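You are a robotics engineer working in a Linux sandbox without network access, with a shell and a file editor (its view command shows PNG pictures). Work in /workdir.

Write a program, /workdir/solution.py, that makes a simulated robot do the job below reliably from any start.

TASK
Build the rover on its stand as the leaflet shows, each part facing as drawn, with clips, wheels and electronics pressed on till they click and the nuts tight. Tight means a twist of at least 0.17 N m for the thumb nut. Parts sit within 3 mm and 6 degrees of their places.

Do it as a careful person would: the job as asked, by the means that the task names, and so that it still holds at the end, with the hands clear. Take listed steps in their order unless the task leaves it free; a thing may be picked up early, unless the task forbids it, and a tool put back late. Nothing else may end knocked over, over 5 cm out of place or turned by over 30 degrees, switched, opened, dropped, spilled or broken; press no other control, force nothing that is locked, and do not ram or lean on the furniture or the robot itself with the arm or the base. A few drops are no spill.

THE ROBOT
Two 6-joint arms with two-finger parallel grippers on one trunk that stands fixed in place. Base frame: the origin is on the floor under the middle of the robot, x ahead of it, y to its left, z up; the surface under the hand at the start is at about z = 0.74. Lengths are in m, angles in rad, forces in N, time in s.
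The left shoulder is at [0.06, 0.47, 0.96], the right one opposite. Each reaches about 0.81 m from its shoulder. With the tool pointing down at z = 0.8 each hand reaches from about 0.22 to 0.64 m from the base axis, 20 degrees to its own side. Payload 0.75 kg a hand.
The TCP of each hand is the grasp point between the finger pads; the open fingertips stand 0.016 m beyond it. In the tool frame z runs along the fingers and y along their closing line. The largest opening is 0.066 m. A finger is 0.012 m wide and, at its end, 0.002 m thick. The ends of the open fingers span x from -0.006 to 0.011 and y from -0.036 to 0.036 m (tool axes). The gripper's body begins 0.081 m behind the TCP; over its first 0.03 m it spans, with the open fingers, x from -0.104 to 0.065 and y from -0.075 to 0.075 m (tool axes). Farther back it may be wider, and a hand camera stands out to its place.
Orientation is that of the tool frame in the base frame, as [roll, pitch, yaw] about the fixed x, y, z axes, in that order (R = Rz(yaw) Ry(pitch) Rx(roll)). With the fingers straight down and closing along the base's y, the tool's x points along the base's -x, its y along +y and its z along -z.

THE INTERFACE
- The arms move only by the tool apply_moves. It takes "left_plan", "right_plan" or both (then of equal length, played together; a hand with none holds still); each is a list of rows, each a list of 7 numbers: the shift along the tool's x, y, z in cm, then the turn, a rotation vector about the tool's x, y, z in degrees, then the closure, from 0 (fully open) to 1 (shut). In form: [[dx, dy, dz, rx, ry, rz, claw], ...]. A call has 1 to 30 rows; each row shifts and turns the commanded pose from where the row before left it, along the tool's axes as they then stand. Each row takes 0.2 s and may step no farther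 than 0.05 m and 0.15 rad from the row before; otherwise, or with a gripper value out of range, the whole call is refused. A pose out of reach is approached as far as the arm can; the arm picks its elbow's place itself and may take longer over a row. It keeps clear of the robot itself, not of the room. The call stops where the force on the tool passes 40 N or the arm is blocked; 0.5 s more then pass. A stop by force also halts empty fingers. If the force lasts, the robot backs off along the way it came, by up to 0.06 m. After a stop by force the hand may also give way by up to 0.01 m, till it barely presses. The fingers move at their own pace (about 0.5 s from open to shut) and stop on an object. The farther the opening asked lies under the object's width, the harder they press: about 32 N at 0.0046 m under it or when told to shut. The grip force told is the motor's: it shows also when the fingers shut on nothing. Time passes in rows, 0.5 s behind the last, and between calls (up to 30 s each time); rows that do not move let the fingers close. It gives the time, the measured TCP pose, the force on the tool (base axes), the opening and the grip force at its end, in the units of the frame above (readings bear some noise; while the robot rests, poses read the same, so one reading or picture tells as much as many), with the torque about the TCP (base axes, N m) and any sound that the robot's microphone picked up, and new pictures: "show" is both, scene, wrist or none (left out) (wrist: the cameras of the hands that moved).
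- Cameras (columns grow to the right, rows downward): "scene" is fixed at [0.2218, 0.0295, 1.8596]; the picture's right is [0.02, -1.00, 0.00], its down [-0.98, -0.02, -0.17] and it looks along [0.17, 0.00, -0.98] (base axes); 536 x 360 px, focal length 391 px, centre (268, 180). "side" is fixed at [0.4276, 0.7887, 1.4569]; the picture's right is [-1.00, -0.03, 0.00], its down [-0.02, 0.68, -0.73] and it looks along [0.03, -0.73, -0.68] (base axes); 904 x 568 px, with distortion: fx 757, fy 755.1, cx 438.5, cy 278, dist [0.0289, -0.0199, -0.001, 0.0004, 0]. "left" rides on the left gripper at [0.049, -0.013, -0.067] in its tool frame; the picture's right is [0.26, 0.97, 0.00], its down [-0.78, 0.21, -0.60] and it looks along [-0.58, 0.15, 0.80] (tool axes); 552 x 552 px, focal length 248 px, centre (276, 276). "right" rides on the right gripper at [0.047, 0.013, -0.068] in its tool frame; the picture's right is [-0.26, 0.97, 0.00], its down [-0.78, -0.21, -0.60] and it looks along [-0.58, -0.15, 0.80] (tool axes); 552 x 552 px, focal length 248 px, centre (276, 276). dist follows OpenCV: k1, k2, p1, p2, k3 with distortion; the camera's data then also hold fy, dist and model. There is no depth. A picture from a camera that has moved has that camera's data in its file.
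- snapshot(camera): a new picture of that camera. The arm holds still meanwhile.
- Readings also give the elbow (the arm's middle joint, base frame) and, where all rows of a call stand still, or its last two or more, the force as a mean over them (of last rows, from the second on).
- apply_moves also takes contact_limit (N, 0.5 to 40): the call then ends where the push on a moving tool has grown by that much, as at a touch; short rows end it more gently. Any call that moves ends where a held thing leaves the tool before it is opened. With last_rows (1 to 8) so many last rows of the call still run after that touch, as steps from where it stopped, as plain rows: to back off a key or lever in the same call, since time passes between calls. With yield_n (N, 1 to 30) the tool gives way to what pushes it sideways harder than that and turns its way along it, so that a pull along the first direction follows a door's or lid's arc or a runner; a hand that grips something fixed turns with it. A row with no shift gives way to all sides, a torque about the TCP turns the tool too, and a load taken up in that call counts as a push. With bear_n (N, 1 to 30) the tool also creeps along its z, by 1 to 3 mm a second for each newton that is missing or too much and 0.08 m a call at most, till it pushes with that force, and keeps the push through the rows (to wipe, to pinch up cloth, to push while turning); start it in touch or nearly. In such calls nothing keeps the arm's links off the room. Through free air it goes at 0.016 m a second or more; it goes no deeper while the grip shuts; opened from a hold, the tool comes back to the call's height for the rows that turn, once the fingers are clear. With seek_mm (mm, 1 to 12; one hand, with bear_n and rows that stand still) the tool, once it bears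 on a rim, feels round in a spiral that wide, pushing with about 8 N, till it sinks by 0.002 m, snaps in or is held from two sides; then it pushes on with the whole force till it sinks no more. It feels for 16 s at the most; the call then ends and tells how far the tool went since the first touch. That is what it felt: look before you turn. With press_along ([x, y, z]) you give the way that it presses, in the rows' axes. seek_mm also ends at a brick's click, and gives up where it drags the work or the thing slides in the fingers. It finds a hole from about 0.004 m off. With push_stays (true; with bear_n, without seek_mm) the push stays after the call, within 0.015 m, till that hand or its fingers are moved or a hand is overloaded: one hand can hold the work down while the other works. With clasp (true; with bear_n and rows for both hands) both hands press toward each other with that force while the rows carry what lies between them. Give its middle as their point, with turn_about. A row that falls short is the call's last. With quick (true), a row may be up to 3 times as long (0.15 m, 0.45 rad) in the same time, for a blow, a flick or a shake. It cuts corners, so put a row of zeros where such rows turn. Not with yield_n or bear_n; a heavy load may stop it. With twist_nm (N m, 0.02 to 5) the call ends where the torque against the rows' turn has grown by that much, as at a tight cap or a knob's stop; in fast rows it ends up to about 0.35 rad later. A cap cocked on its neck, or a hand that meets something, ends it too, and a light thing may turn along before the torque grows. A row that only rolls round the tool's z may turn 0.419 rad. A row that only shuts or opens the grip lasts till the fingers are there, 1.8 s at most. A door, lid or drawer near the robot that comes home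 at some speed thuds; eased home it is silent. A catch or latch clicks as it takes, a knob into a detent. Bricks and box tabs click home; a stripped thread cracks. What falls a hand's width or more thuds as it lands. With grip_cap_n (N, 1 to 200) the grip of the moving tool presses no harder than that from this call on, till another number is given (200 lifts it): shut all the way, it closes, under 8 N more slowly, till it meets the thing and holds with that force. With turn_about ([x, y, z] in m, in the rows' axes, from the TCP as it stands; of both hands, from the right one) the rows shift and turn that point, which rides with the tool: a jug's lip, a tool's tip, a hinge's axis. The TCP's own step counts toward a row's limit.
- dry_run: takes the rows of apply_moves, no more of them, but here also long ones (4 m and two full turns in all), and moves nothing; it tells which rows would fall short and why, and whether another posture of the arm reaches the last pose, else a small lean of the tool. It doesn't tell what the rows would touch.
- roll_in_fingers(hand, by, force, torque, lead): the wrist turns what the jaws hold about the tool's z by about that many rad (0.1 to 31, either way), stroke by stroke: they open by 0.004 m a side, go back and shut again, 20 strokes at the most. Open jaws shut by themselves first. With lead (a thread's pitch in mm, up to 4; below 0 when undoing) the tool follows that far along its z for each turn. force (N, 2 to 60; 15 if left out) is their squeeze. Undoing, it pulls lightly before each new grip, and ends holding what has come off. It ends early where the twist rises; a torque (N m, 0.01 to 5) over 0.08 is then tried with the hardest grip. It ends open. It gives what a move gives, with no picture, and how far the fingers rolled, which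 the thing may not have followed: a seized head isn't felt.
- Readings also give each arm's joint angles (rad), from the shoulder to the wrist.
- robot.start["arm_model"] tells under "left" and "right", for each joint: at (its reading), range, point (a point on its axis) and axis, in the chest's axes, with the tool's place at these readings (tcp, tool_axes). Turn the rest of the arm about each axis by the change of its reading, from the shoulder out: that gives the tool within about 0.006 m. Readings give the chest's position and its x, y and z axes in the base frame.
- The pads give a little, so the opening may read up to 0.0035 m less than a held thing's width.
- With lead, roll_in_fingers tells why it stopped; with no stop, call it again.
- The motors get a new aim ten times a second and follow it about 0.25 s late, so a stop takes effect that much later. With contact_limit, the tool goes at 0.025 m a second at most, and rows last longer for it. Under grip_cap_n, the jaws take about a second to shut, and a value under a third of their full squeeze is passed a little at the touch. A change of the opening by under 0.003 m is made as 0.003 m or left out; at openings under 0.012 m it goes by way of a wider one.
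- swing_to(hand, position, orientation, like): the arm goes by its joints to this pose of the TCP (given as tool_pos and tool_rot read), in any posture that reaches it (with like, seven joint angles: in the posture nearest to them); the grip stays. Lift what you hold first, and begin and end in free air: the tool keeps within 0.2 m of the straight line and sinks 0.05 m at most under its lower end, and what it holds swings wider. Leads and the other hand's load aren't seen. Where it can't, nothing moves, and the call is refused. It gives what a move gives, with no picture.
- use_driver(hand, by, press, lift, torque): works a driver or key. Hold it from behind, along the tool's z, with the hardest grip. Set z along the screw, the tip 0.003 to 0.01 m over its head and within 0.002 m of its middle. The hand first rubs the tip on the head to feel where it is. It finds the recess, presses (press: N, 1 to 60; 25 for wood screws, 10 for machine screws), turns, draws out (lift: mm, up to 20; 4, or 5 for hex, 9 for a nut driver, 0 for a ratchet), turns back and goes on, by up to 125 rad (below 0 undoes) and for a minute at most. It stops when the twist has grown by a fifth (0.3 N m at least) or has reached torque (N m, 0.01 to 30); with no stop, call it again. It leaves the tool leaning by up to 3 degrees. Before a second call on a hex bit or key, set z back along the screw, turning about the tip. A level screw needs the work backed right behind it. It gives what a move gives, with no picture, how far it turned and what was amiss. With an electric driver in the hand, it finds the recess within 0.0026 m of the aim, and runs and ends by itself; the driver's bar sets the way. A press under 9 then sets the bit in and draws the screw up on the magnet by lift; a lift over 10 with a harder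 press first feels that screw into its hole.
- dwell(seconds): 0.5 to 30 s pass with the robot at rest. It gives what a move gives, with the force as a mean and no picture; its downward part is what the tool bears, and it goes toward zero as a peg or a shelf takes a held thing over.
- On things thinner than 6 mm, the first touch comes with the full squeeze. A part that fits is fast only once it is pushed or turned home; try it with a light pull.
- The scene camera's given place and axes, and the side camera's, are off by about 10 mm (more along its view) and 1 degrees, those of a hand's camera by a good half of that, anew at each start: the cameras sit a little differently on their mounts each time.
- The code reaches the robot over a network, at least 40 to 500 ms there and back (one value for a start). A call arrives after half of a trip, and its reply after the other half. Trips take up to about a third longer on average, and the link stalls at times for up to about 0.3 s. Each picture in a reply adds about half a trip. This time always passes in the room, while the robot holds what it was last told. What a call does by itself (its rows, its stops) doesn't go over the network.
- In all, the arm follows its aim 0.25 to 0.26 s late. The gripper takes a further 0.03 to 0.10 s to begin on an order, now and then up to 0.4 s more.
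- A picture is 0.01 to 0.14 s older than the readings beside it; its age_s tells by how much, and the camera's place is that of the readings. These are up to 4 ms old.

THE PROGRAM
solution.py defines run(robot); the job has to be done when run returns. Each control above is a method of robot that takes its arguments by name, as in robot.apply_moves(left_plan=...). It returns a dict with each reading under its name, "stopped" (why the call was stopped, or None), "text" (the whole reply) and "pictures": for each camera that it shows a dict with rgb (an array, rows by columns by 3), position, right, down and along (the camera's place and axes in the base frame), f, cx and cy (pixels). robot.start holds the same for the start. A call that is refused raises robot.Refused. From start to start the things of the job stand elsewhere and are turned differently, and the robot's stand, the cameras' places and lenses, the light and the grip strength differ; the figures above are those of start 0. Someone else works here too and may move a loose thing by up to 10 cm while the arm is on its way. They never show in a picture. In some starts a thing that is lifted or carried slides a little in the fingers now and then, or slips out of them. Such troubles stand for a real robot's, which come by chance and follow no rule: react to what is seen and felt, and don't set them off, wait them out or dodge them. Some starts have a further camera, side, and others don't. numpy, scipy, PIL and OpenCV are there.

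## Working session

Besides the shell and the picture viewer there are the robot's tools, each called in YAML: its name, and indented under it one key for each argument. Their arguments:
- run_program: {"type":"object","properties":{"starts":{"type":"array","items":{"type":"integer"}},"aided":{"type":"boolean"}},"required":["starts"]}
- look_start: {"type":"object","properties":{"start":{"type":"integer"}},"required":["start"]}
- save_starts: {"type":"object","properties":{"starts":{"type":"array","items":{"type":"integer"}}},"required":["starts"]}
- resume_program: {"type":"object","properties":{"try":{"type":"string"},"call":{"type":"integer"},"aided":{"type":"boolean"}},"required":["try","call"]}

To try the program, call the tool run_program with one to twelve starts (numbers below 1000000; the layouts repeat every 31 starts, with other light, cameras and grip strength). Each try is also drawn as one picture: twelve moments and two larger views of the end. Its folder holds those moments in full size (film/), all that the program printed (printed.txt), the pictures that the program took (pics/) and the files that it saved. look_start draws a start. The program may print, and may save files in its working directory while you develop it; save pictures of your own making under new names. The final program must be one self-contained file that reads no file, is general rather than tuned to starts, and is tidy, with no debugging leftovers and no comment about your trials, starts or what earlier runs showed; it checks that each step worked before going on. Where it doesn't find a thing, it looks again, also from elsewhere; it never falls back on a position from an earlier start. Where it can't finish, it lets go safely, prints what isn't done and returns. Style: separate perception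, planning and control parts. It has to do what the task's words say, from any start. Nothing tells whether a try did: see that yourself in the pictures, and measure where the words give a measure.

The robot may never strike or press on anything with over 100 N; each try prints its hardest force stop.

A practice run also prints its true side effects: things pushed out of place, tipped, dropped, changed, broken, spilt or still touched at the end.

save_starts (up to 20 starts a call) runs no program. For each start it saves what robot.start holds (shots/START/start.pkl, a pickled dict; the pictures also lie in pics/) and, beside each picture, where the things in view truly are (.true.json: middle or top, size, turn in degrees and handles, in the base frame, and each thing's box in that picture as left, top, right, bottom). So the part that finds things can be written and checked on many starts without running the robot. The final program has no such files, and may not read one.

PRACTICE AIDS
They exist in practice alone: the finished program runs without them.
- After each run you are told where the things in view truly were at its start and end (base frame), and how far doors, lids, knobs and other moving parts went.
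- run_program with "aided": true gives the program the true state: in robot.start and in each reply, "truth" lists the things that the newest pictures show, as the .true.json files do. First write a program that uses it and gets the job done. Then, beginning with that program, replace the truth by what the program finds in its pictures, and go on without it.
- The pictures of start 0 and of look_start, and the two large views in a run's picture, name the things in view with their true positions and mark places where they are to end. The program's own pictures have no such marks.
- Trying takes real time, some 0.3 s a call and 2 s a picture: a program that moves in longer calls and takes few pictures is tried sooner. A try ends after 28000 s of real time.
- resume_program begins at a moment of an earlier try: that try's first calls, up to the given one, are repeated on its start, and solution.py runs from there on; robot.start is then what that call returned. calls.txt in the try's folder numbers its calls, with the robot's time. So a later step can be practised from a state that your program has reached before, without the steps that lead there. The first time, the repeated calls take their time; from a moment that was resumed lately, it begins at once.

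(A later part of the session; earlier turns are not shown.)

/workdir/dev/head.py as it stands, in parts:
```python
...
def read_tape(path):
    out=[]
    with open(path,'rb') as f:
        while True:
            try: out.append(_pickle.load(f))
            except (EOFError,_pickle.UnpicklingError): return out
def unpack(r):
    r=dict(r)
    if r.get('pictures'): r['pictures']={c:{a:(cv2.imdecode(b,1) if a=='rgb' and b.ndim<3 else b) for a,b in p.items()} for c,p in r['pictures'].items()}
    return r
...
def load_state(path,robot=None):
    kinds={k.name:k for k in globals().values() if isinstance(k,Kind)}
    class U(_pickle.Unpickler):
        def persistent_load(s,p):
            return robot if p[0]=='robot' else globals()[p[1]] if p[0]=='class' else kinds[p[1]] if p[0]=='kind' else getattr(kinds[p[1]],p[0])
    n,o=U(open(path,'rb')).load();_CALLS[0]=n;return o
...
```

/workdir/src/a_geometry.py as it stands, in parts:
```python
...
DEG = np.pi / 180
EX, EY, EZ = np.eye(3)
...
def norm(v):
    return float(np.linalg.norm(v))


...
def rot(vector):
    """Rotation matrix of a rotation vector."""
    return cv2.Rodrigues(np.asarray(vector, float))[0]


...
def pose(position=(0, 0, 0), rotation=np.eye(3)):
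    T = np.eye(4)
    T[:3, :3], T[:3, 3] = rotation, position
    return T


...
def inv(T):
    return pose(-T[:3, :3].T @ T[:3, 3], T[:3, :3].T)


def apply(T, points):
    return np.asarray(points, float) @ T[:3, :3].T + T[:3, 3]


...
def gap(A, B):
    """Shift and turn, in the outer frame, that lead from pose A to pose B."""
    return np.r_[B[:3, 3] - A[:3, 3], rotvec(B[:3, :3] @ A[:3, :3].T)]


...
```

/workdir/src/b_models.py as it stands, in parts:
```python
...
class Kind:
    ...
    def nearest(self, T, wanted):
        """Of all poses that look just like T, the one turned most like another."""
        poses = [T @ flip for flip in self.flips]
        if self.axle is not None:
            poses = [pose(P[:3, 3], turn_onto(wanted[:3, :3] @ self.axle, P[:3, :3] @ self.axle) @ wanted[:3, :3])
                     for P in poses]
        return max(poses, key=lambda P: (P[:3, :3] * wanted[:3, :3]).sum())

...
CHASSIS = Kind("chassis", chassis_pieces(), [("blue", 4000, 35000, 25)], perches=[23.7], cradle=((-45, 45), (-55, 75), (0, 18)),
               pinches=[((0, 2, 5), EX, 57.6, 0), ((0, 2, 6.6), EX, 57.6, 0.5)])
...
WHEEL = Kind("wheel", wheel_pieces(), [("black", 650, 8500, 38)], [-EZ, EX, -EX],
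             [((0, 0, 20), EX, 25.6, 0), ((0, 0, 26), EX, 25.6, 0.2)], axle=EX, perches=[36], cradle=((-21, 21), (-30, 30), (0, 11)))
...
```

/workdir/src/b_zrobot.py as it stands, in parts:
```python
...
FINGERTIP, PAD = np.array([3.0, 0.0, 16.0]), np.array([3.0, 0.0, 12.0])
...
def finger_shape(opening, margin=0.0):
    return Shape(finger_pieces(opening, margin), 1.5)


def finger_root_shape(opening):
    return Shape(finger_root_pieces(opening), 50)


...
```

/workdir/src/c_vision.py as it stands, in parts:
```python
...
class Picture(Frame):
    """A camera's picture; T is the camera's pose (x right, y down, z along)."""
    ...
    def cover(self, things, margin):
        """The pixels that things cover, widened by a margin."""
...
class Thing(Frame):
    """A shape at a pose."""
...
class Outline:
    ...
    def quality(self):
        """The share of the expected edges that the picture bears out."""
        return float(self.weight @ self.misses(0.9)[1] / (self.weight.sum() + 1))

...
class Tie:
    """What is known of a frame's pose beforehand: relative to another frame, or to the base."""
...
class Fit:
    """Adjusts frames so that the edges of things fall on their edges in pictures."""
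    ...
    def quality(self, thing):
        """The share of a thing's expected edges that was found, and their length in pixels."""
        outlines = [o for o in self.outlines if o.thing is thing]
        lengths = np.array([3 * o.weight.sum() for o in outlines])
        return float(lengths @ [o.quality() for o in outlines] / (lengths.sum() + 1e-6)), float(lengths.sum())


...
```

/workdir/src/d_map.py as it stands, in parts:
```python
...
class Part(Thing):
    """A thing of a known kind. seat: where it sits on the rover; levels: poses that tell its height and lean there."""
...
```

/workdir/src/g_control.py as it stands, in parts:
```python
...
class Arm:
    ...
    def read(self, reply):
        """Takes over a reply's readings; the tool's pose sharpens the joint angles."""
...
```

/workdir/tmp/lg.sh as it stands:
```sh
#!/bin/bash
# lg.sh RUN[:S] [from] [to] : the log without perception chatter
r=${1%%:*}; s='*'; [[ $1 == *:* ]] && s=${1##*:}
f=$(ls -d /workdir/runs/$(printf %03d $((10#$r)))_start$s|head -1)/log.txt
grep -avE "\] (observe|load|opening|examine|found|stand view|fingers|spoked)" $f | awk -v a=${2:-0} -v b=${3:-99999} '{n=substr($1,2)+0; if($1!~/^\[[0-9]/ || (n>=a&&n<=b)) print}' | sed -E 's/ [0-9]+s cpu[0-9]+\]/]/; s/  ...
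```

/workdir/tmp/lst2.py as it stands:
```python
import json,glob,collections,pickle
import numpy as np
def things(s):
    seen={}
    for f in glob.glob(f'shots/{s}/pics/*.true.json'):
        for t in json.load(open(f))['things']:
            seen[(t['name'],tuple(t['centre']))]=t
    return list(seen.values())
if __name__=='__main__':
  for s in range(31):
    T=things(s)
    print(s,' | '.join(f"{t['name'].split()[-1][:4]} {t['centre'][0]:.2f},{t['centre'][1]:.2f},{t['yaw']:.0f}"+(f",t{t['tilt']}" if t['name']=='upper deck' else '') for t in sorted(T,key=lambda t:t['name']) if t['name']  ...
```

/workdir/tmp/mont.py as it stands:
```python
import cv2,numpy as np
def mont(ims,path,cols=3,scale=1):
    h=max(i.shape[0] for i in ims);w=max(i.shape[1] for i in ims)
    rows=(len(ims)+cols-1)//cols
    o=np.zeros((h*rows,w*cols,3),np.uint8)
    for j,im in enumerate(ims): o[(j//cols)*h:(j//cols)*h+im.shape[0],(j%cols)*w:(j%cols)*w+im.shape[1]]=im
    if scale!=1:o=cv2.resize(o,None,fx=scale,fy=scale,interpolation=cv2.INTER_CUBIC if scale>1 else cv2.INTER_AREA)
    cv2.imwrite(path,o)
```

```bash
cd /workdir; python3 tmp/lk.py 40:31 374,376,378,384 "(0,0,552,552,0.8,2)"; python3 - <<'E'
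exec(open('/workdir/dev/lib.py').read())
tape={t[0]:t for t in read_tape('runs/040_start31/tape.pkl')}
for c in range(374,385):
    n,name,k,r=tape[c]
    print(c,name,len(k.get('left_plan',[])),np.round(np.array(r['left_tool_pos'])*1000,1),r['left_tool_rot'],r['left_width'],r.get('left_mean force'),r.get('heard'),r['stopped'])
E
```

```text
374 apply_moves 12 [570.6 168.5 861.1] [-3.095, -0.265, -0.086] 0.037 [1.18, -1.23, -5.69] None None
375 apply_moves 2 [571.2 168.8 862.5] [-3.095, -0.267, -0.087] 0.0659 [3.58, -2.46, -4.96] None None
376 apply_moves 11 [566.  155.1 855.5] [-3.103, -0.183, -0.071] 0.0659 [1.72, -1.13, 3.12] None None
377 apply_moves 6 [566.9 154.1 840.3] [-3.103, -0.183, -0.071] 0.0659 [1.88, -1.22, 3.54] None None
378 apply_moves 6 [569.8 160.  827.6] [-3.101, -0.185, -0.065] 0.0659 [1.24, 0.17, 5.03] None None
379 apply_moves 5 [569.2 163.6 816. ] [-3.087, -0.173, -0.064] 0.0659 [-13.51, 12.08, 3.12] None None
380 apply_moves 4 [573.  163.9 815.5] [-3.091, -0.183, -0.051] 0.0659 [-8.48, 10.06, 5.8] None None
381 apply_moves 5 [574.7 164.4 811.1] [-3.094, -0.19, -0.056] 0.0659 [2.46, 4.56, 6.46] None None
382 apply_moves 2 [568.2 151.6 811.3] [-3.103, -0.19, -0.073] 0.0 [2.11, 2.56, 8.25] snap None
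383 apply_moves 2 [582.3 175.4 817.1] [-3.096, -0.197, -0.04] 0.0643 [-1.18, 8.16, 11.48] pop, pop None
384 apply_moves 16 [571.7 155.2 858.6] [-3.107, -0.188, -0.068] 0.0659 [1.19, -0.6, -5.42] None None
```

View /workdir/tmp/a.png

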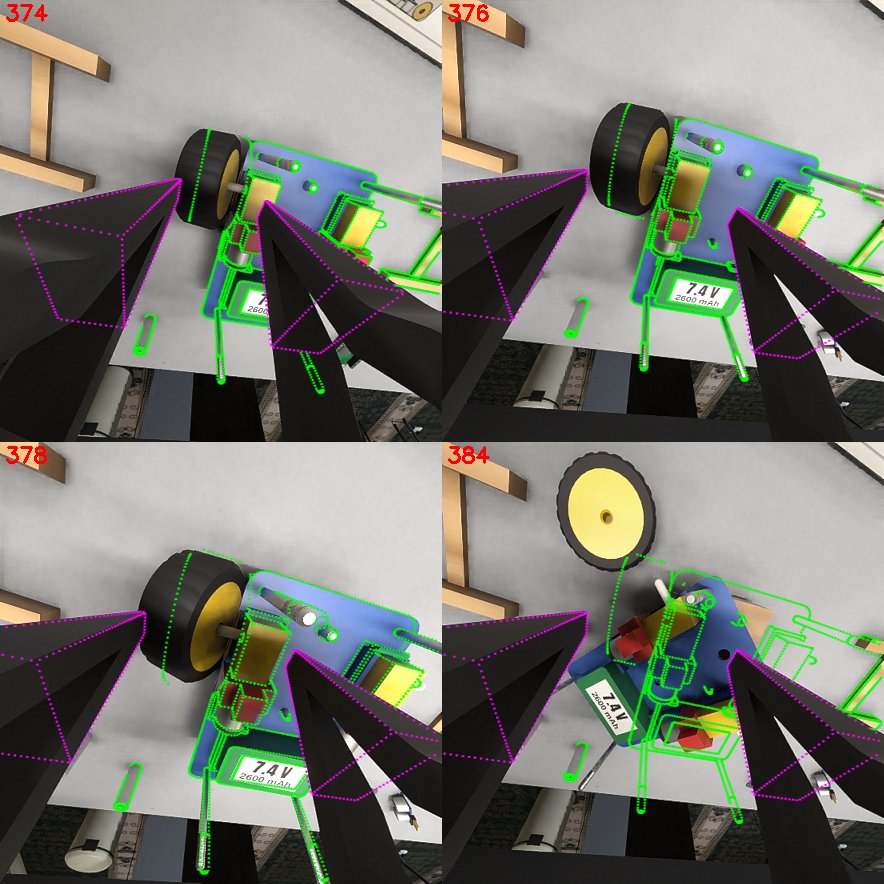

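```bash
cd /workdir; python3 tmp/lk.py 40:31 352,368,370,371 "(126,180,426,420,1.6,2)"; python3 - <<'E'
exec(open('/workdir/dev/lib.py').read())
tape={t[0]:t for t in read_tape('runs/040_start31/tape.pkl')}
for c in range(366,375):
    n,name,k,r=tape[c]
    print(c,name,len(k.get('left_plan',[])),np.round(np.array(r['left_tool_pos'])*1000,1),r['left_tool_rot'],r['left_width'],r.get('left_mean force'),r.get('heard'),r['stopped'])
E
grep -a "^\[37[0-8] " runs/040_start31/log.txt | cut -c1-260; for s in 32 33 38 44 48 55 56 58 59 60; do grep -a -B3 -A1 "at squeeze" runs/040_start$s/log.txt | grep -a "squeez" | sed -E 's/ [0-9]+s cpu[0-9]+\]/]/; s/  +/ /g' | tr '\n' ' '; echo; done
```

```text
no picture 368
366 apply_moves 4 [570.7 187.7 826.8] [-3.093, -0.264, -0.092] 0.025 [10.7, -7.26, -4.34] None None
367 apply_moves 3 [570.  183.5 826.1] [-3.094, -0.267, -0.093] 0.025 [-9.62, 6.65, 0.64] None None
368 apply_moves 3 [569.7 181.5 825.1] [-3.096, -0.269, -0.082] 0.025 [-12.13, 7.79, 0.73] None None
369 apply_moves 3 [569.3 178.6 826.3] [-3.096, -0.269, -0.082] 0.025 [-11.83, 8.03, 0.84] None None
370 apply_moves 6 [570.3 169.9 826.4] [-3.096, -0.269, -0.084] 0.025 [-12.2, 8.42, 0.33] None None
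371 apply_moves 11 [570.1 167.  826.1] [-3.096, -0.266, -0.086] 0.025 [-8.45, 5.96, 1.82] None None
372 apply_moves 2 [570.2 167.1 826. ] [-3.096, -0.266, -0.086] 0.025 None None None
373 apply_moves 2 [570.3 167.2 826.1] [-3.096, -0.266, -0.086] 0.037 [1.91, -1.9, -0.39] None None
374 apply_moves 12 [570.6 168.5 861.1] [-3.095, -0.265, -0.086] 0.037 [1.18, -1.23, -5.69] None None
[370 929s cpu126] load wheel 0.72 [ 0.07 -0.01 -0.12  0.03  0.02 -0.04] free [ 0.1  -0.06 -0.19  0.15  1.02  0.01] 0.72
[370 929s cpu126] observe stand:0.57(-0.2,-0.3,-1.3) *chass:0.56(0.3,-0.4,-0.1) batte:0.74(0.5,-1.2,-0.2) motor:0.77(0.1,0.7,0.3) motor:0.60(0.7,1.4,1.0) clip:0.46(0.6,-0.2,-0.6) low [('clip', 0.31)] local [-0.17 -0.36  0.87  0.75  0.42 -7.61]
[370 929s cpu126] probe [0.45 0.   0.78] 0.0 [-1.22 -4.3  -0.88] [4.3] [-12.2    8.42   0.33]
[371 932s cpu126] load wheel 0.74 [ 0.04 -0.02 -0.12  0.06  0.01 -0.04] free [-0.13  0.04 -0.58 -0.07 -1.74 -0.15] 0.72
[371 932s cpu126] observe stand:0.51(0.2,0.4,-0.7) *chass:0.57(-0.1,0.6,0.2) batte:0.76(-0.1,0.1,-0.2) motor:0.78(0.1,1.3,0.6) motor:0.68(-0.1,2.2,1.3) clip:0.56(0.7,0.4,-0.6) clip:0.45(-0.9,0.7,-0.1) low [] local [-0.04 -0.57  1.13  1.44  0.96 -3.59]
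[371 932s cpu126] advance [-0.81 -1.66 -0.58] [1.66] [-8.45  5.96  1.82]
[371 932s cpu126] seated [-0.81 -1.66 -0.58]
[373 934s cpu126] opening 37 37.0 0.0
[374 938s cpu127] observe stand:0.60(-1.1,-0.0,-0.3) deck :0.80(-0.7,0.1,-0.0) space:0.54(2.0,-0.0,1.8) *chass:0.59(0.2,0.5,0.0) batte:0.88(-0.4,-0.0,-0.9) motor:0.73(-0.1,0.6,0.1) motor:0.71(0.1,1.4,0.9) clip:0.58(-0.2,-0.1,-2.6) clip:0.66(-0.4,0.3,-0.3) low 
[374 938s cpu127] checkpoint 6
[375 940s cpu127] opening 66.0 65.9 0.1
[376 943s cpu128] observe stand:0.59(-0.8,0.2,-0.1) deck :0.75(-0.3,0.7,0.5) space:0.54(1.6,-0.2,1.3) *chass:0.57(0.3,0.5,-0.1) batte:0.88(-0.5,-0.2,-1.0) motor:0.70(0.1,0.5,0.2) motor:0.62(0.3,1.3,0.8) clip:0.64(0.4,0.1,-1.4) low [('wheel', 0.26)] local [ 0.2
[378 946s cpu128] observe stand:0.53(-0.8,0.4,0.1) space:0.59(2.3,-0.6,1.7) *chass:0.49(-0.0,-0.1,-1.4) batte:0.88(-1.2,-0.9,-2.3) motor:0.67(-0.2,-0.4,0.7) motor:0.50(-0.3,-0.6,-2.9) clip:0.64(0.1,-1.3,-0.3) low [('wheel', 0.19)] local [-1.07  0.48  0.64  1.9
[375] at squeeze [-0.6 1.36 -1.06] right 35 [426] at squeeze [-0.84 -0.03 -1.94] right 10 

[297] at squeeze [-0.4 -0.67 0.67] left 15 [327] at squeeze [ 0.55 0.05 -0.49] right 15 
[327] at squeeze [ 0.77 -0.98 1.27] left 20 [356] at squeeze [0.45 0.87 2.07] right 0 
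[336] at squeeze [1.91 1.47 2.64] right 30 [380] at squeeze [ 0.7 -0.18 0.1 ] right 5 
[286] at squeeze [ 0.02 -0.09 -2.21] left 10 [334] at squeeze [-0.79 -0.13 -0.82] left 35 
[281] at squeeze [ 0.38 -0.44 1.46] left 0 [319] at squeeze [ 1.26 -1.41 2.65] left 5 
[297] at squeeze [-0.02 1.02 -0.98] left 0 [340] at squeeze [-0.8 0.4 0.02] left 5 
[282] at squeeze [-0.82 0.19 -0.82] left 15 [313] at squeeze [-0.23 -0.99 0.3 ] right 15 
[317] at squeeze [ 0.58 -0. 1.35] left 15 [346] at squeeze [-0.3 0.7 -0.1] right 15 
```

View /workdir/tmp/a.png

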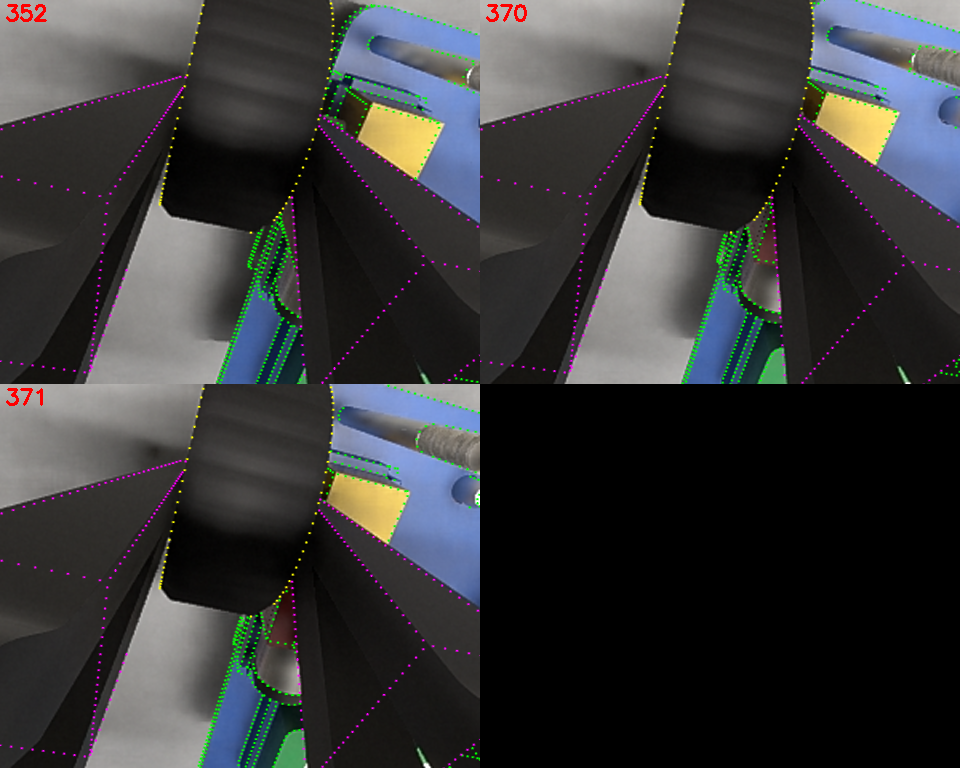

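```bash
cd /workdir; cat > tmp/d5.py <<'E'
exec(open('/workdir/dev/lib.py').read())
import re
for run in sorted(glob.glob('runs/040_start*'))+glob.glob('runs/039_start*'):
    log=open(run+'/log.txt',errors='ignore').read().split('\n');tape=None
    for i,l in enumerate(log):
        if 'at squeeze' in l:
            c=int(l[1:].split()[0]);seated=[x for x in log[:i] if '] seated' in x][-1];c0=int(seated[1:].split()[0])
            adv=[x.split('] ')[1].split()[0]+' '+re.findall(r'\] \[ ?([-\d.]+) ?\]',x)[0] for x in log[:i] if ('] advance' in x or '] probe' in x) and int(x[1:].split()[0])>=c0-1]
            tape=tape or {t[0]:t for t in read_tape(run+'/tape.pkl')};out=[]
            for k in (c0+3,c-5,c-3):
                f=f'{run}/looks/{k}.pkl'
                if not os.path.exists(f): continue
                T,ff,cen,hand,op,mount,things,held=load_state(f);p=Picture(list(unpack(tape[k][3])['pictures'].values())[0]);p.T=T
                p.hidden=p.cover([Thing(finger_shape(op,0.7),T@inv(mount)),Thing(finger_root_shape(op),T@inv(mount))],3)
                ch=[t for t in things if t.kind is CHASSIS][0];tip=apply(T@inv(mount),PAD)
                w=min([t for t in things if t.kind is WHEEL],key=lambda t:norm(t.T[:3,3]-tip));side=np.sign((inv(ch.T)@w.T)[0,3])
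                home=ch.T@pose((67.3*side,49.6,11),rot((side-1)*np.pi/2*EZ));res=[]
                for d in range(0,16,3):
                    t=Part(WHEEL,home@pose(d*EX));q=Fit([(p,t)],[Tie(t,2,2*DEG)],[x for x in things if x is not w]).run(4,400).quality(t)[0];res.append((q,gap(np.eye(4),inv(home)@WHEEL.nearest(t.T,home))*[1,1,1,57,57,57]))
                q,g=max(res,key=lambda e:e[0]);out.append(f'q{q:.2f} {g[0]:.1f} z{g[2]:.1f} r{g[4]:.1f}')
            print(run[-2:],c,adv,out)
E
python3 tmp/d5.py; tmp/lg.sh 40:33 440 524 | head -70
```

```text
31 381 ['probe 4.3', 'advance 1.66'] ['q0.27 14.1 z-2.1 r0.4', 'q0.26 12.1 z-0.5 r1.2', 'q0.16 3.3 z1.0 r-1.1']
31 450 ['probe 5.15', 'advance -12.85'] ['q0.07 14.6 z0.9 r0.4', 'q0.25 -0.2 z-0.7 r2.3', 'q0.25 2.4 z1.7 r1.7']
32 375 ['probe 6.2', 'advance 1.2'] ['q0.74 2.4 z-0.8 r1.5', 'q0.75 2.3 z-0.3 r2.0', 'q0.80 2.3 z-0.6 r2.2']
32 426 ['probe 8.58', 'advance 1.74'] ['q0.78 1.9 z0.7 r1.2', 'q0.71 1.7 z0.4 r1.6', 'q0.74 1.7 z0.1 r1.6']
38 297 ['probe 8.77', 'advance 1.2'] ['q0.77 2.0 z0.6 r2.0', 'q0.62 1.9 z0.7 r2.2', 'q0.66 1.9 z0.1 r2.3']
38 327 ['probe 6.28', 'advance 1.27'] ['q0.90 1.8 z0.5 r2.0', 'q0.77 1.8 z0.5 r2.1', 'q0.79 1.8 z0.1 r2.1']
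44 327 ['probe 9.11', 'advance 1.48'] ['q0.74 2.1 z0.8 r2.0', 'q0.70 1.4 z3.5 r1.8', 'q0.67 1.3 z1.4 r2.0']
44 356 ['probe 9.16', 'advance 2.58'] ['q0.74 2.8 z1.6 r1.8', 'q0.56 3.3 z-1.0 r1.9', 'q0.54 3.2 z-1.0 r2.1']
48 336 ['probe 6.3', 'advance 1.'] ['q0.75 1.7 z0.3 r1.3', 'q0.74 1.3 z0.6 r2.0', 'q0.66 2.1 z-0.9 r0.6']
48 380 ['probe 6.32', 'advance 2.04'] ['q0.74 2.3 z0.5 r1.8', 'q0.80 1.9 z0.2 r2.0', 'q0.64 1.9 z-0.1 r2.1']
55 286 ['probe 8.23', 'advance 1.35'] ['q0.81 0.9 z3.0 r3.0', 'q0.62 1.3 z4.5 r2.7', 'q0.65 1.6 z0.6 r3.1']
55 334 ['probe 8.09', 'advance 1.12'] ['q0.82 1.6 z2.7 r1.8', 'q0.91 2.2 z0.0 r1.9', 'q0.86 2.2 z0.1 r1.9']
56 281 ['probe 8.52', 'advance 1.23'] ['q0.75 0.8 z2.0 r2.2', 'q0.63 1.2 z0.7 r1.7', 'q0.61 1.4 z0.0 r1.4']
56 319 ['probe 5.88', 'advance 1.66'] ['q0.84 2.7 z1.2 r1.4', 'q0.65 2.7 z-0.7 r1.5', 'q0.62 2.3 z-0.2 r1.5']
58 297 ['probe 7.89', 'advance 1.01'] ['q0.75 1.0 z1.6 r2.7', 'q0.62 1.7 z0.3 r2.0', 'q0.60 2.0 z-0.1 r1.5']
58 340 ['probe 9.21', 'advance 1.42'] ['q0.89 1.9 z1.0 r1.6', 'q0.63 1.5 z0.3 r1.9', 'q0.60 1.8 z-0.4 r1.5']
59 282 ['probe 4.58', 'advance 1.7'] ['q0.70 2.6 z-0.8 r0.7', 'q0.66 2.0 z0.0 r1.7', 'q0.65 2.3 z-0.6 r1.1']
59 313 ['probe 8.7', 'advance 1.41'] ['q0.73 1.5 z0.4 r0.4', 'q0.72 0.7 z1.0 r1.3', 'q0.76 0.8 z0.0 r1.2']
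60 317 ['probe 8.33', 'advance 2.42'] ['q0.72 2.3 z1.1 r0.9', 'q0.73 1.8 z1.5 r1.1', 'q0.80 1.9 z0.6 r0.9']
60 346 ['probe 9.24', 'advance 1.88'] ['q0.77 2.0 z1.1 r1.0', 'q0.72 1.6 z1.0 r1.3', 'q0.79 1.6 z0.6 r1.0']
52 328 ['probe 8.74', 'advance 1.34'] ['q0.68 1.4 z1.1 r1.1', 'q0.63 0.2 z5.9 r2.0', 'q0.66 1.3 z0.3 r1.4']
52 368 ['probe 9.22', 'advance 1.73'] ['q0.92 2.3 z0.7 r1.2', 'q0.77 1.8 z0.5 r1.7', 'q0.66 2.0 z-0.2 r1.0']
[445] before [ -0.75 -13.65 -1.13] [ 0.17 -0.11 0.01]
[446] probe [0. 0. 0.] 0.0 [-1.82 -9.69 0.31] [9.69] [-14. 17.19 4.09]
[451] before [ -1.29 -13.93 -0.17] [0.25 0.11 0.04]
[452] probe [0. 0. 0.] 0.0 [-1.42 -9.33 -0.28] [9.33] [-13.31 17.34 3.48]
[457] before [ -1.33 -14.82 1.16] [0. 0.07 0.13]
[458] probe [ 0.9 -0. 0. ] 0.0 [-2.06 -9.76 -0.42] [9.76] [-15.26 18.27 4.42]
[463] before [ 0.5 -14.12 0.1 ] [-0.07 0.11 0.15]
[464] probe [0.45 0. 0.78] 0.0 [-1.37 -9.07 -0.32] [9.07] [-15.58 18.62 4.44]
[465] advance [-1.64 -8.85 0.22] [8.85] [-14.28 16.84 6.12]
[470] before [ -0.65 -14.16 -0.91] [ 0.3 0.26 -0.17]
[471] probe [-0.45 0. 0.78] -0.0 [-0.74 -8.44 -0.34] [8.44] [-15. 18.69 4.46]
[472] advance [-1.18 -7.93 0.23] [7.93] [-15.5 17.88 7.53]
[477] before [ 0.57 -13.95 -0.6 ] [-0.02 0.18 0.07]
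[478] probe [-0.9 0. -0. ] 0.0 [-0.54 -8.18 -0.41] [8.18] [-14.26 17.74 3.37]
[479] advance [-1.08 -7.7 -0.12] [7.7] [-16.48 18.19 6.35]
[482] SLIP [ 1.08 0.76 0.3 -1.04 2.11 0.79] 0.76 0.8 3.199543681076083
[484] before [ -0.62 -13.22 2.86] [-0.21 -0.08 -0.12]
[485] probe [-0.45 -0. -0.78] 0.0 [ -1.44 -10.52 3.25] [10.52] [-11.07 13.85 3.33]
[490] before [ -0.04 -13.37 -0.62] [0.07 0.03 0.1 ]
[491] probe [ 0.45 -0. -0.78] -0.0 [-1.63 -9.89 1.36] [9.89] [-14.28 17.86 5.17]
[496] before [ -2.29 -13.66 0.33] [ 0.13 -0.03 -0.1 ]
[497] probe [ 1.8 -0. 0. ] 0.0 [ -4.3 -10.57 1.02] [10.57] [-12.95 16.74 2.5 ]
[502] before [ -2.01 -14.22 -1.75] [-0.05 0.2 0.09]
[503] probe [1.38 0. 1.16] 0.0 [ -4.23 -10.53 -0.54] [10.53] [-13.15 16.83 3.05]
[508] before [ -2.03 -14.46 -1.91] [-0.08 -0.14 -0. ]
[509] probe [0.31 0. 1.77] -0.0 [-0.49 -8.18 -0.19] [8.18] [-12.94 15.79 2.7 ]
[510] advance [ 0.72 -0.72 -0.48] [0.72] [-11.45 14.02 3.47]
[510] seated [ 0.72 -0.72 -0.48]
[513] checkpoint 6
[513] TROUBLE no hand can press the wheel on
[513] TROUBLE no hand can press the wheel on
[513] TROUBLE no hand can press the wheel on
[513] TROUBLE no hand can press the wheel on
[513] TROUBLE no hand can press the wheel on
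[513] TROUBLE no hand can press the wheel on
[513] TROUBLE no hand can press the wheel on
[513] TROUBLE no hand can press the wheel on
[515] checkpoint 6
[522] MEASURE chassis [ 0. 0. 44.] 0.51 [-0.05 0.63 -0.21 -0.22 0. -0.28]
[522] MEASURE battery [ 0. -37.5 0. ] 0.8 [ 0.36 0.34 0.59 0.42 0.08 -0.11]
[522] MEASURE motor [-39.05 26. 11. ] 0.55 [-0.18 0.79 0.67 -1.11 -0.5 -0.12]
[522] MEASURE motor [39.05 26. 11. ] 0.55 [-0.01 0.42 0.42 -0.97 -0.66 -0.75]
[522] MEASURE clip [-39.05 22.45 17.6 ] 0.58 [-0.02 0.21 0.49 0.61 0.04 -0.7 ]
[522] MEASURE clip [39.05 22.45 17.6 ] 0.62 [-0.07 0.15 0.24 0.69 -0.04 -1.38]
[522] MEASURE wheel [-67.3 49.6 11. ] 0.62 [-1.97 0.69 -1.2 -0. -1.95 -0.23]
```

```bash
cd /workdir; tmp/lg.sh 40:33 318 444 | grep -v "before" | cut -c1-130; python3 tmp/lk.py 40:33 469,471,472,509,510,513 "(126,150,446,450,1.2,3)"
```

```text
[318] settle 0.47 [ 0.27 0.14 -0.67 -0.53 -0.72 0.38] pinch at [ 5.06 -0.08 9.61]
[320] SLIP [ 0.87 -0.5 -2.87 -0.11 -0.05 -0.61] 0.53 0.75 1.6610205604107682
[325] probe [0. 0. 0.] 0.0 [ -3.24 -11.15 0.53] [11.14] [-12.5 17.36 2.93]
[331] probe [0. 0. 0.] 0.0 [ -2.5 -11.11 1.78] [11.11] [-13.37 18.27 2.93]
[337] probe [ 0.9 0. -0. ] 0.0 [ -4.9 -11.08 1.42] [11.07] [-14.13 18.67 2.82]
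[343] probe [0.45 0. 0.78] 0.0 [ -3.23 -11.17 0.61] [11.16] [-13.4 17.55 2.76]
[349] probe [-0.45 -0. 0.78] -0.0 [ -1.74 -11.22 1.12] [11.22] [-12.35 16.53 2.95]
[355] probe [-0.9 -0. 0. ] 0.0 [ -1.92 -11. 1.45] [11.] [-13.52 18.13 2.84]
[361] probe [-0.45 -0. -0.78] 0.0 [ -3.15 -11.03 1.73] [11.02] [-13.46 18.08 2.95]
[367] probe [ 0.45 0. -0.78] -0.0 [ -3.62 -11.08 1.74] [11.07] [-14.14 18.45 2.93]
[373] probe [ 1.8 0.01 -0.01] 0.0 [ -4.88 -10.96 1.08] [10.95] [-14.1 18.44 3.02]
[379] probe [1.38 0.01 1.15] 0.0 [ -4.43 -10.95 0.38] [10.94] [-14.15 18.35 2.51]
[385] probe [0.32 0. 1.77] -0.0 [ -2.12 -10.16 -1.41] [10.15] [-16.96 20.14 5.08]
[391] probe [-0.89 -0. 1.56] 0.0 [-0.81 -9.27 -1.93] [9.26] [-14.9 18.46 4.25]
[392] SLIP [-1.19 -0.5 -2.47 -0.12 -3.46 0.2 ] 0.49 0.72 4.787659746436039
[392] advance [-0.75 -8.44 -2.63] [8.44] [-19.13 21.88 8.28]
[398] probe [-1.69 -0. 0.62] 0.0 [ -0.73 -11.1 0.08] [11.1] [-13.28 17.81 3.28]
[404] probe [-1.69 -0.01 -0.61] -0.0 [ -1.55 -10.92 1.7 ] [10.92] [-14.04 18.7 3.7 ]
[410] probe [-0.91 -0.01 -1.56] 0.0 [ -3.09 -11.14 2.86] [11.13] [-12.9 17.66 3.17]
[416] probe [ 0.31 -0. -1.77] 0.0 [ -3.55 -11.03 3.8 ] [11.02] [-13.16 17.76 3.44]
[422] probe [ 1.37 0. -1.16] -0.0 [ -4.77 -11.11 2.77] [11.1] [-4.44 6.19 2.89]
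[425] TROUBLE the wheel does not go home in its seat
[425] plan wheel 8.2 | l w26 [400. 120. 772.] tilt 5 | l w26 [400. 120. 772.] tilt 1 | l w26 [579. 19. 794.] tilt 40 
[432] pinpoint wheel 0.99 1.4
[432] checkpoint 6
[432] plan wheel 5.2 | l w26 [399. 122. 776.] tilt 0 | l w26 [579. 19. 794.] tilt 40 
[434] pinpoint wheel 0.89 1.4
[438] at grasp [-0.76 0.47 0.49]
[439] settle 0.78 [ 0.33 -0.93 0.39 -0.39 -0.29 0.49] pinch at [ 2.54 -0.46 11.98]
no picture 469
```

View /workdir/tmp/a.png

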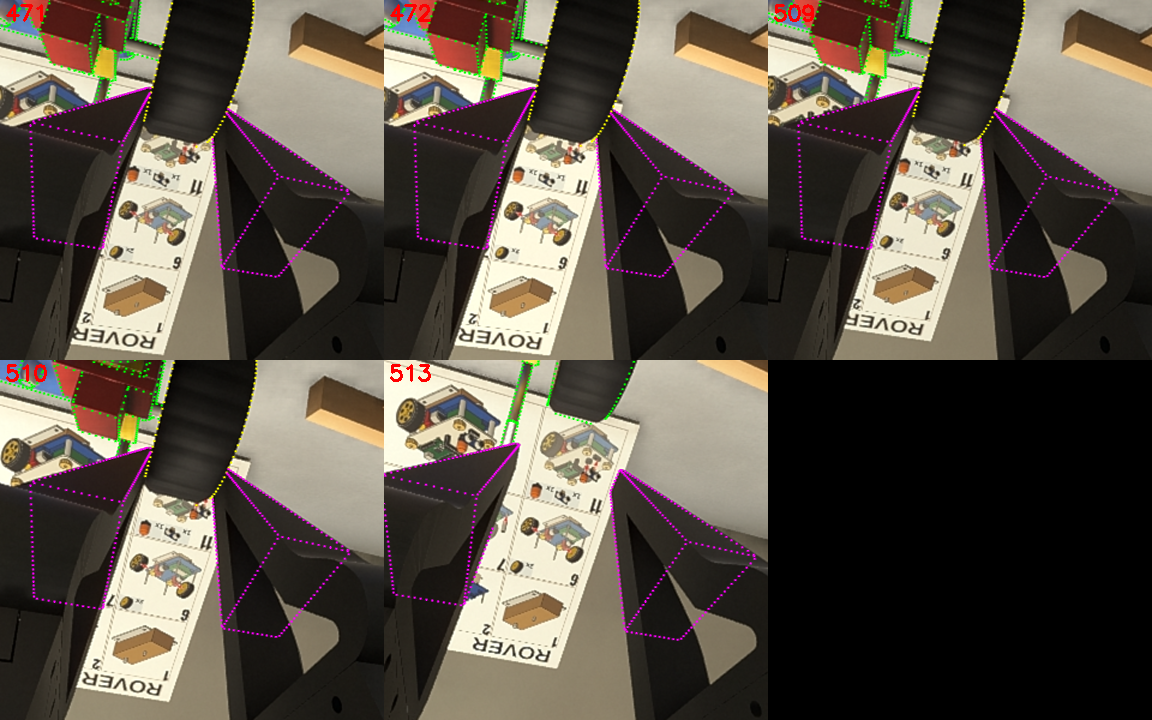

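```bash
cd /workdir; n=$(grep -a "TROUBLE the board is not prop" runs/040_start44/log.txt | head -1 | sed -E 's/^\[([0-9]+).*/\1/'); tmp/lg.sh 40:44 $((n-40)) $((n+22)) | cut -c1-200 | tail -32; grep -a "examine board\|found board" runs/040_start44/log.txt | tail -8 | cut -c1-150; echo; n=$(grep -a "TROUBLE the sensor is not prop" runs/040_start59/log.txt | head -1 | sed -E 's/^\[([0-9]+).*/\1/'); tmp/lg.sh 40:59 $((n-30)) $((n+18)) | cut -c1-200;  grep -a "opening 0" runs/040_start59/log.txt | tail -3
```

```text
[1059] regrip [-1.36 -0.53 0.26]
[1061] STOPPED left stopped in row 3 (left hand): the torque grew by the amount asked; the commanded pose is now the measured one
[1062] turn 38.5 True 1 1 [-0.28 -0.18 -0.1 ] 22.8 []
[1068] regrip [ 0.83 -0.14 0.17]
[1070] STOPPED left stopped in row 3 (left hand): the torque grew by the amount asked; the commanded pose is now the measured one
[1071] turn 38.8 True 2 2 [0.3 0.64 0.32] 22.6 []
[1077] regrip [-0.07 -0.3 1.02]
[1079] STOPPED left stopped in row 3 (left hand): the torque grew by the amount asked; the commanded pose is now the measured one
[1080] turn 39.0 True 3 1 [0.06 0.69 1.38] 22.2 []
[1083] misfit thumb nut 1 0.79 [-0.15 0.53 -1.93 -0.39 -0.1 0. ]
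[1083] checkpoint 17
[1083] plan board inf
[1090] pinpoint board 0.67 0.5
[1094] at grasp [-1.41 -0.96 -1.01]
[1097] TROUBLE the board is not properly between the fingers
[1100] plan board inf
[1103] TROUBLE no board could be brought to its seat
[1103] plan board inf
[1106] TROUBLE no board could be brought to its seat
[1106] plan board inf
[1109] TROUBLE no board could be brought to its seat
[1109] plan board inf
[1112] TROUBLE no board could be brought to its seat
[1112] plan board inf
[1115] TROUBLE no board could be brought to its seat
[1115] plan board inf
[1118] TROUBLE no board could be brought to its seat
[1118] plan board inf
[42 151s cpu39] examine board [552.97 325.6  743.  ] 5 [0.15 0.15 0.14]
[42 151s cpu40] examine board [ 237.14 -254.27  743.  ] 3 [0.55 0.45 0.22]
[42 151s cpu40] found board 0.55 [ 237.13 -257.02  745.32]
[1100 2753s cpu210] examine board [ 221.9  -274.23  743.  ] 2 [0.55 0.44 0.36]
[1100 2753s cpu210] found board 0.55 [ 228.72 -278.54  745.68]

[1239] pinpoint beacon 0.61 1.6
[1243] at grasp [-0.21 0.71 -0.11]
[1244] settle 0.48 [ 0.91 0.33 -1.23 0.13 -0.12 0.01] pinch at [ 4.56 0.21 10.15]
[1251] before [ 0.24 -0.26 -8.22] [ 0.04 0.16 -0.3 ]
[1252] probe [0. 0. 0.] 0.0 [ 0.39 0.04 -4.14] [4.14] [0.45 3.84 3.76]
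[1253] advance [ 0.24 -0.24 -3.99] [3.99] [-3.43 -5.65 7.32]
[1254] push 6 [0.68 1.98 2.29] [-0.46 -0.04 1.75]
[1255] HEARD snap
[1255] push 9 [1.1 5.4 1.3] [-0.33 0.07 -1.15]
[1255] seated [ 0.74 -0.4 -2.84]
[1258] misfit beacon 1 0.55 [-0.09 -0.26 1.02 -0.92 0.4 -0. ]
[1258] checkpoint 19
[1258] plan sensor 17.6 | r w42 [ 468. -121. 753.] tilt 10 | r w42 [314. -93. 753.] tilt 10 | r w42 [314. -93. 753.] tilt 30 | r w42 [ 368. -117. 766.] tilt 49 | l w42 [ 368. -117. 766.] tilt 36 | l w
[1261] pinpoint sensor 0.86 0.6
[1265] at grasp [-0.63 -0.52 -1.14]
[1268] TROUBLE the sensor is not properly between the fingers
[1272] plan sensor 17.6 | r w42 [ 468. -121. 753.] tilt 10 | r w42 [314. -93. 753.] tilt 10 | r w42 [314. -93. 753.] tilt 30 | r w42 [ 368. -117. 766.] tilt 49 | l w42 [ 368. -117. 766.] tilt 36 | l w
[1275] pinpoint sensor 0.87 0.2
[1279] at grasp [1.13 0.65 0.69]
[1280] settle 0.74 [ 0.51 -0.81 -0.39 0.48 0.4 0.15] pinch at [ 4.29 -0.05 10.84]
[1397 3324s cpu252] opening 0 44.1 24.1
[1414 3380s cpu257] opening 0 44.1 23.5
[1431 3436s cpu262] opening 0 44.1 24.8
```

```bash
cd /workdir; grep -a "TROUBLE\|STOPPED\|\] plan \|stand view\|leaflet \[\|fixture\|pinpoint" runs/040_start61/log.txt | sed -E 's/ [0-9]+s cpu[0-9]+\]/]/; s/  +/ /g' | cut -c1-230 | head -90
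```

```text
[4] fixture leaflet [0.88 0.88 0.61 0.59]
[4] fixture stand [0.55 0.55 0.25 0.25]
[4] leaflet [686.84 24.46 731.76] stand [478.13 79.07 739.09]
[10] stand view 0.35 [-4.02 15.89 3.18 -0.03 0.03 0.03]
[10] stand view 0.36 [-3.33 29.82 -8.79 -0.03 0.05 0.05]
[10] stand view 0.25 [-12.82 67.63 -26.49 -0.02 -0.03 0.11]
[10] stand view 0.51 [-2.16 22.02 3.71 -0.05 0.03 0.07]
[10] stand view 0.16 [-2.4 -3.81 0.22 0.03 -0.01 0. ]
[10] TROUBLE the stand is not where it seemed to be
[14] fixture stand [0.72 0.4 0.24 0.21]
[14] leaflet [686.84 24.46 731.76] stand [483.29 104.54 731.56]
[22] stand view 0.45 [-4.08 21.31 11.56 -0.07 0.04 -0.01]
[22] stand view 0.27 [ -1.93 -12.94 -0.19 0.03 -0.03 -0.01]
[22] stand view 0.31 [-3.17 -9.24 -4.9 -0. 0.02 -0.02]
[22] stand view 0.42 [-1.43 -8.92 -2.75 -0.01 -0.02 -0.02]
[22] stand view 0.28 [-3.59 -3.85 -0.68 0.02 -0.01 0. ]
[29] stand view 0.69 [ -5.74 -17.74 -3.16 0.02 -0.01 -0.04]
[29] stand view 0.71 [ 2.55 0.35 -1.55 0.01 0.02 0.02]
[29] stand view 0.73 [-2.43 -1.61 0.39 0.01 -0.01 0. ]
[29] stand view 0.65 [ 0.47 -1.25 -0.22 0. 0. 0.01]
[29] stand view 0.75 [-0.22 -2.4 0.15 0.01 0. 0. ]
[88] plan upper deck 13.1 | l w44 [576. -68. 756.] tilt 55 | l w44 [440. 465. 744.] tilt 55 | l w44 [440. 465. 744.] tilt 5 | l w44 [473. 101. 830.] tilt 5 
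[90] pinpoint upper deck 0.48 1.4
[99] STOPPED left stopped in row 4 (left hand): the held thing left the tool; the commanded pose is now the measured one
[99] TROUBLE the arm was stopped
[100] plan upper deck 7.1 | l w44 [440. 465. 744.] tilt 53 | l w44 [440. 465. 744.] tilt 5 | l w44 [473. 101. 830.] tilt 5 
[107] pinpoint upper deck 0.08 6.5
[107] TROUBLE the upper deck is not where it was
[111] plan clip 12.5 | l w27 [618. 63. 748.] tilt 45 | l w27 [430. 425. 758.] tilt 45 | l w27 [430. 425. 758.] tilt 10 | l w27 [495. 140. 802.] tilt 10 
[113] pinpoint clip 0.81 0.4
[126] pinpoint clip 0.34 2.4
[126] TROUBLE the clip is not where it was
[134] plan motor 6.3 | l w19 [383. 181. 751.] tilt 10 | l w19 [319. 144. 751.] tilt 10 | l w19 [319. 144. 751.] tilt 10 | l w19 [499. 141. 795.] tilt 10 
[136] pinpoint motor 0.78 1.6
[148] pinpoint motor 0.71 0.8
[148] plan spacer 6.3 | l w12 [549. 197. 761.] tilt 10 | l w12 [320. 235. 761.] tilt 10 | l w12 [320. 235. 761.] tilt 10 | l w12 [401. 140. 805.] tilt 10 
[150] pinpoint spacer 0.55 0.5
[162] pinpoint spacer 0.72 2.0
[162] plan chassis 3.4 | l w58 [499. 320. 764.] tilt 0 | l w58 [473. 102. 784.] tilt 0 
[166] pinpoint chassis 0.61 0.7
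[242] plan battery 5.0 | l w38 [433. 592. 740.] tilt 5 | l w38 [436. 101. 784.] tilt 5 
[245] pinpoint battery 0.67 1.1
[266] plan motor 3.8 | l w19 [318. 145. 751.] tilt 0 | l w19 [500. 141. 795.] tilt 0 
[268] pinpoint motor 0.71 1.1
[283] plan motor 3.8 | l w19 [286. 47. 751.] tilt 5 | l w19 [500. 62. 795.] tilt 5 
[285] pinpoint motor 0.65 1.2
[331] plan clip 3.2 | l w27 [439. 423. 758.] tilt 5 | l w27 [496. 141. 801.] tilt 5 
[333] pinpoint clip 0.33 5.6
[333] TROUBLE the clip is not where it was
[337] plan clip 9.6 | l w14 [361. 73. 748.] tilt 0 | l w14 [315. 75. 748.] tilt 0 | l w27 [315. 75. 748.] tilt 45 | l w27 [496. 141. 801.] tilt 45 
[339] pinpoint clip 0.79 0.3
[351] pinpoint clip 0.84 0.4
[351] plan clip 5.0 | l w27 [315. 75. 748.] tilt 45 | l w27 [496. 141. 801.] tilt 45 
[353] pinpoint clip 0.86 0.8
[468] TROUBLE no clip could be brought to its seat
[562] TROUBLE no clip could be brought to its seat
[656] TROUBLE no clip could be brought to its seat
[750] TROUBLE no clip could be brought to its seat
[844] TROUBLE no clip could be brought to its seat
[938] TROUBLE no clip could be brought to its seat
[1032] TROUBLE no clip could be brought to its seat
[1126] TROUBLE no clip could be brought to its seat
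[1220] TROUBLE no clip could be brought to its seat
```

```bash
cd /workdir; python3 tmp/lk.py 40:61 7,97,107,126,333,164 "(0,0,552,552,0.75,3)"; cp tmp/a.png tmp/b.png; python3 tmp/lk.py 40:44 1090,1091,1095,1099 "(0,0,552,552,0.75,4)";cp tmp/a.png tmp/c.png;  tmp/lg.sh 40:59 1280 1345 | cut -c1-200 | head -30
```

```text
no picture 7
[1280] settle 0.74 [ 0.51 -0.81 -0.39 0.48 0.4 0.15] pinch at [ 4.29 -0.05 10.84]
[1287] pinpoint sensor 0.85 0.4
[1287] checkpoint 19
[1287] plan sensor 13.3 | r w45 [313. -94. 753.] tilt 40 | r w45 [ 368. -117. 766.] tilt 39 | r w42 [ 368. -117. 766.] tilt 41 | r w42 [346. 105. 752.] tilt 34 | l w42 [347. 105. 742.] tilt 41 | l w42
[1290] pinpoint sensor 0.77 0.5
[1294] at grasp [-0.2 0.79 0.01]
[1295] settle 0.69 [-0.07 -0.77 -0.54 0.39 -0.05 -0.02] pinch at [ 2.9 -0.04 11.3 ]
[1302] pinpoint sensor 0.83 0.1
[1302] checkpoint 19
[1302] plan sensor 9.2 | l w42 [ 367. -117. 766.] tilt 36 | l w42 [ 356. -110. 752.] tilt 39 | r w42 [ 357. -110. 742.] tilt 36 | r w42 [404. -2. 840.] tilt 55 
[1307] pinpoint sensor 0.48 0.5
[1311] at grasp [-0.06 0.74 0.15]
[1314] TROUBLE the sensor is not properly between the fingers
[1320] plan sensor 9.2 | l w42 [ 367. -117. 766.] tilt 36 | l w42 [ 356. -110. 752.] tilt 39 | r w42 [ 357. -110. 742.] tilt 46 | r w42 [404. -2. 840.] tilt 45 
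[1324] pinpoint sensor 0.46 0.4
[1328] at grasp [-0.01 -0.49 0.98]
[1331] TROUBLE the sensor is not properly between the fingers
[1337] plan sensor 9.2 | l w42 [ 367. -118. 766.] tilt 36 | l w42 [ 356. -110. 752.] tilt 39 | r w42 [ 357. -110. 742.] tilt 46 | r w42 [404. -2. 840.] tilt 45 
[1341] pinpoint sensor 0.47 0.3
[1345] at grasp [-0.24 1.93 -0.87]
```

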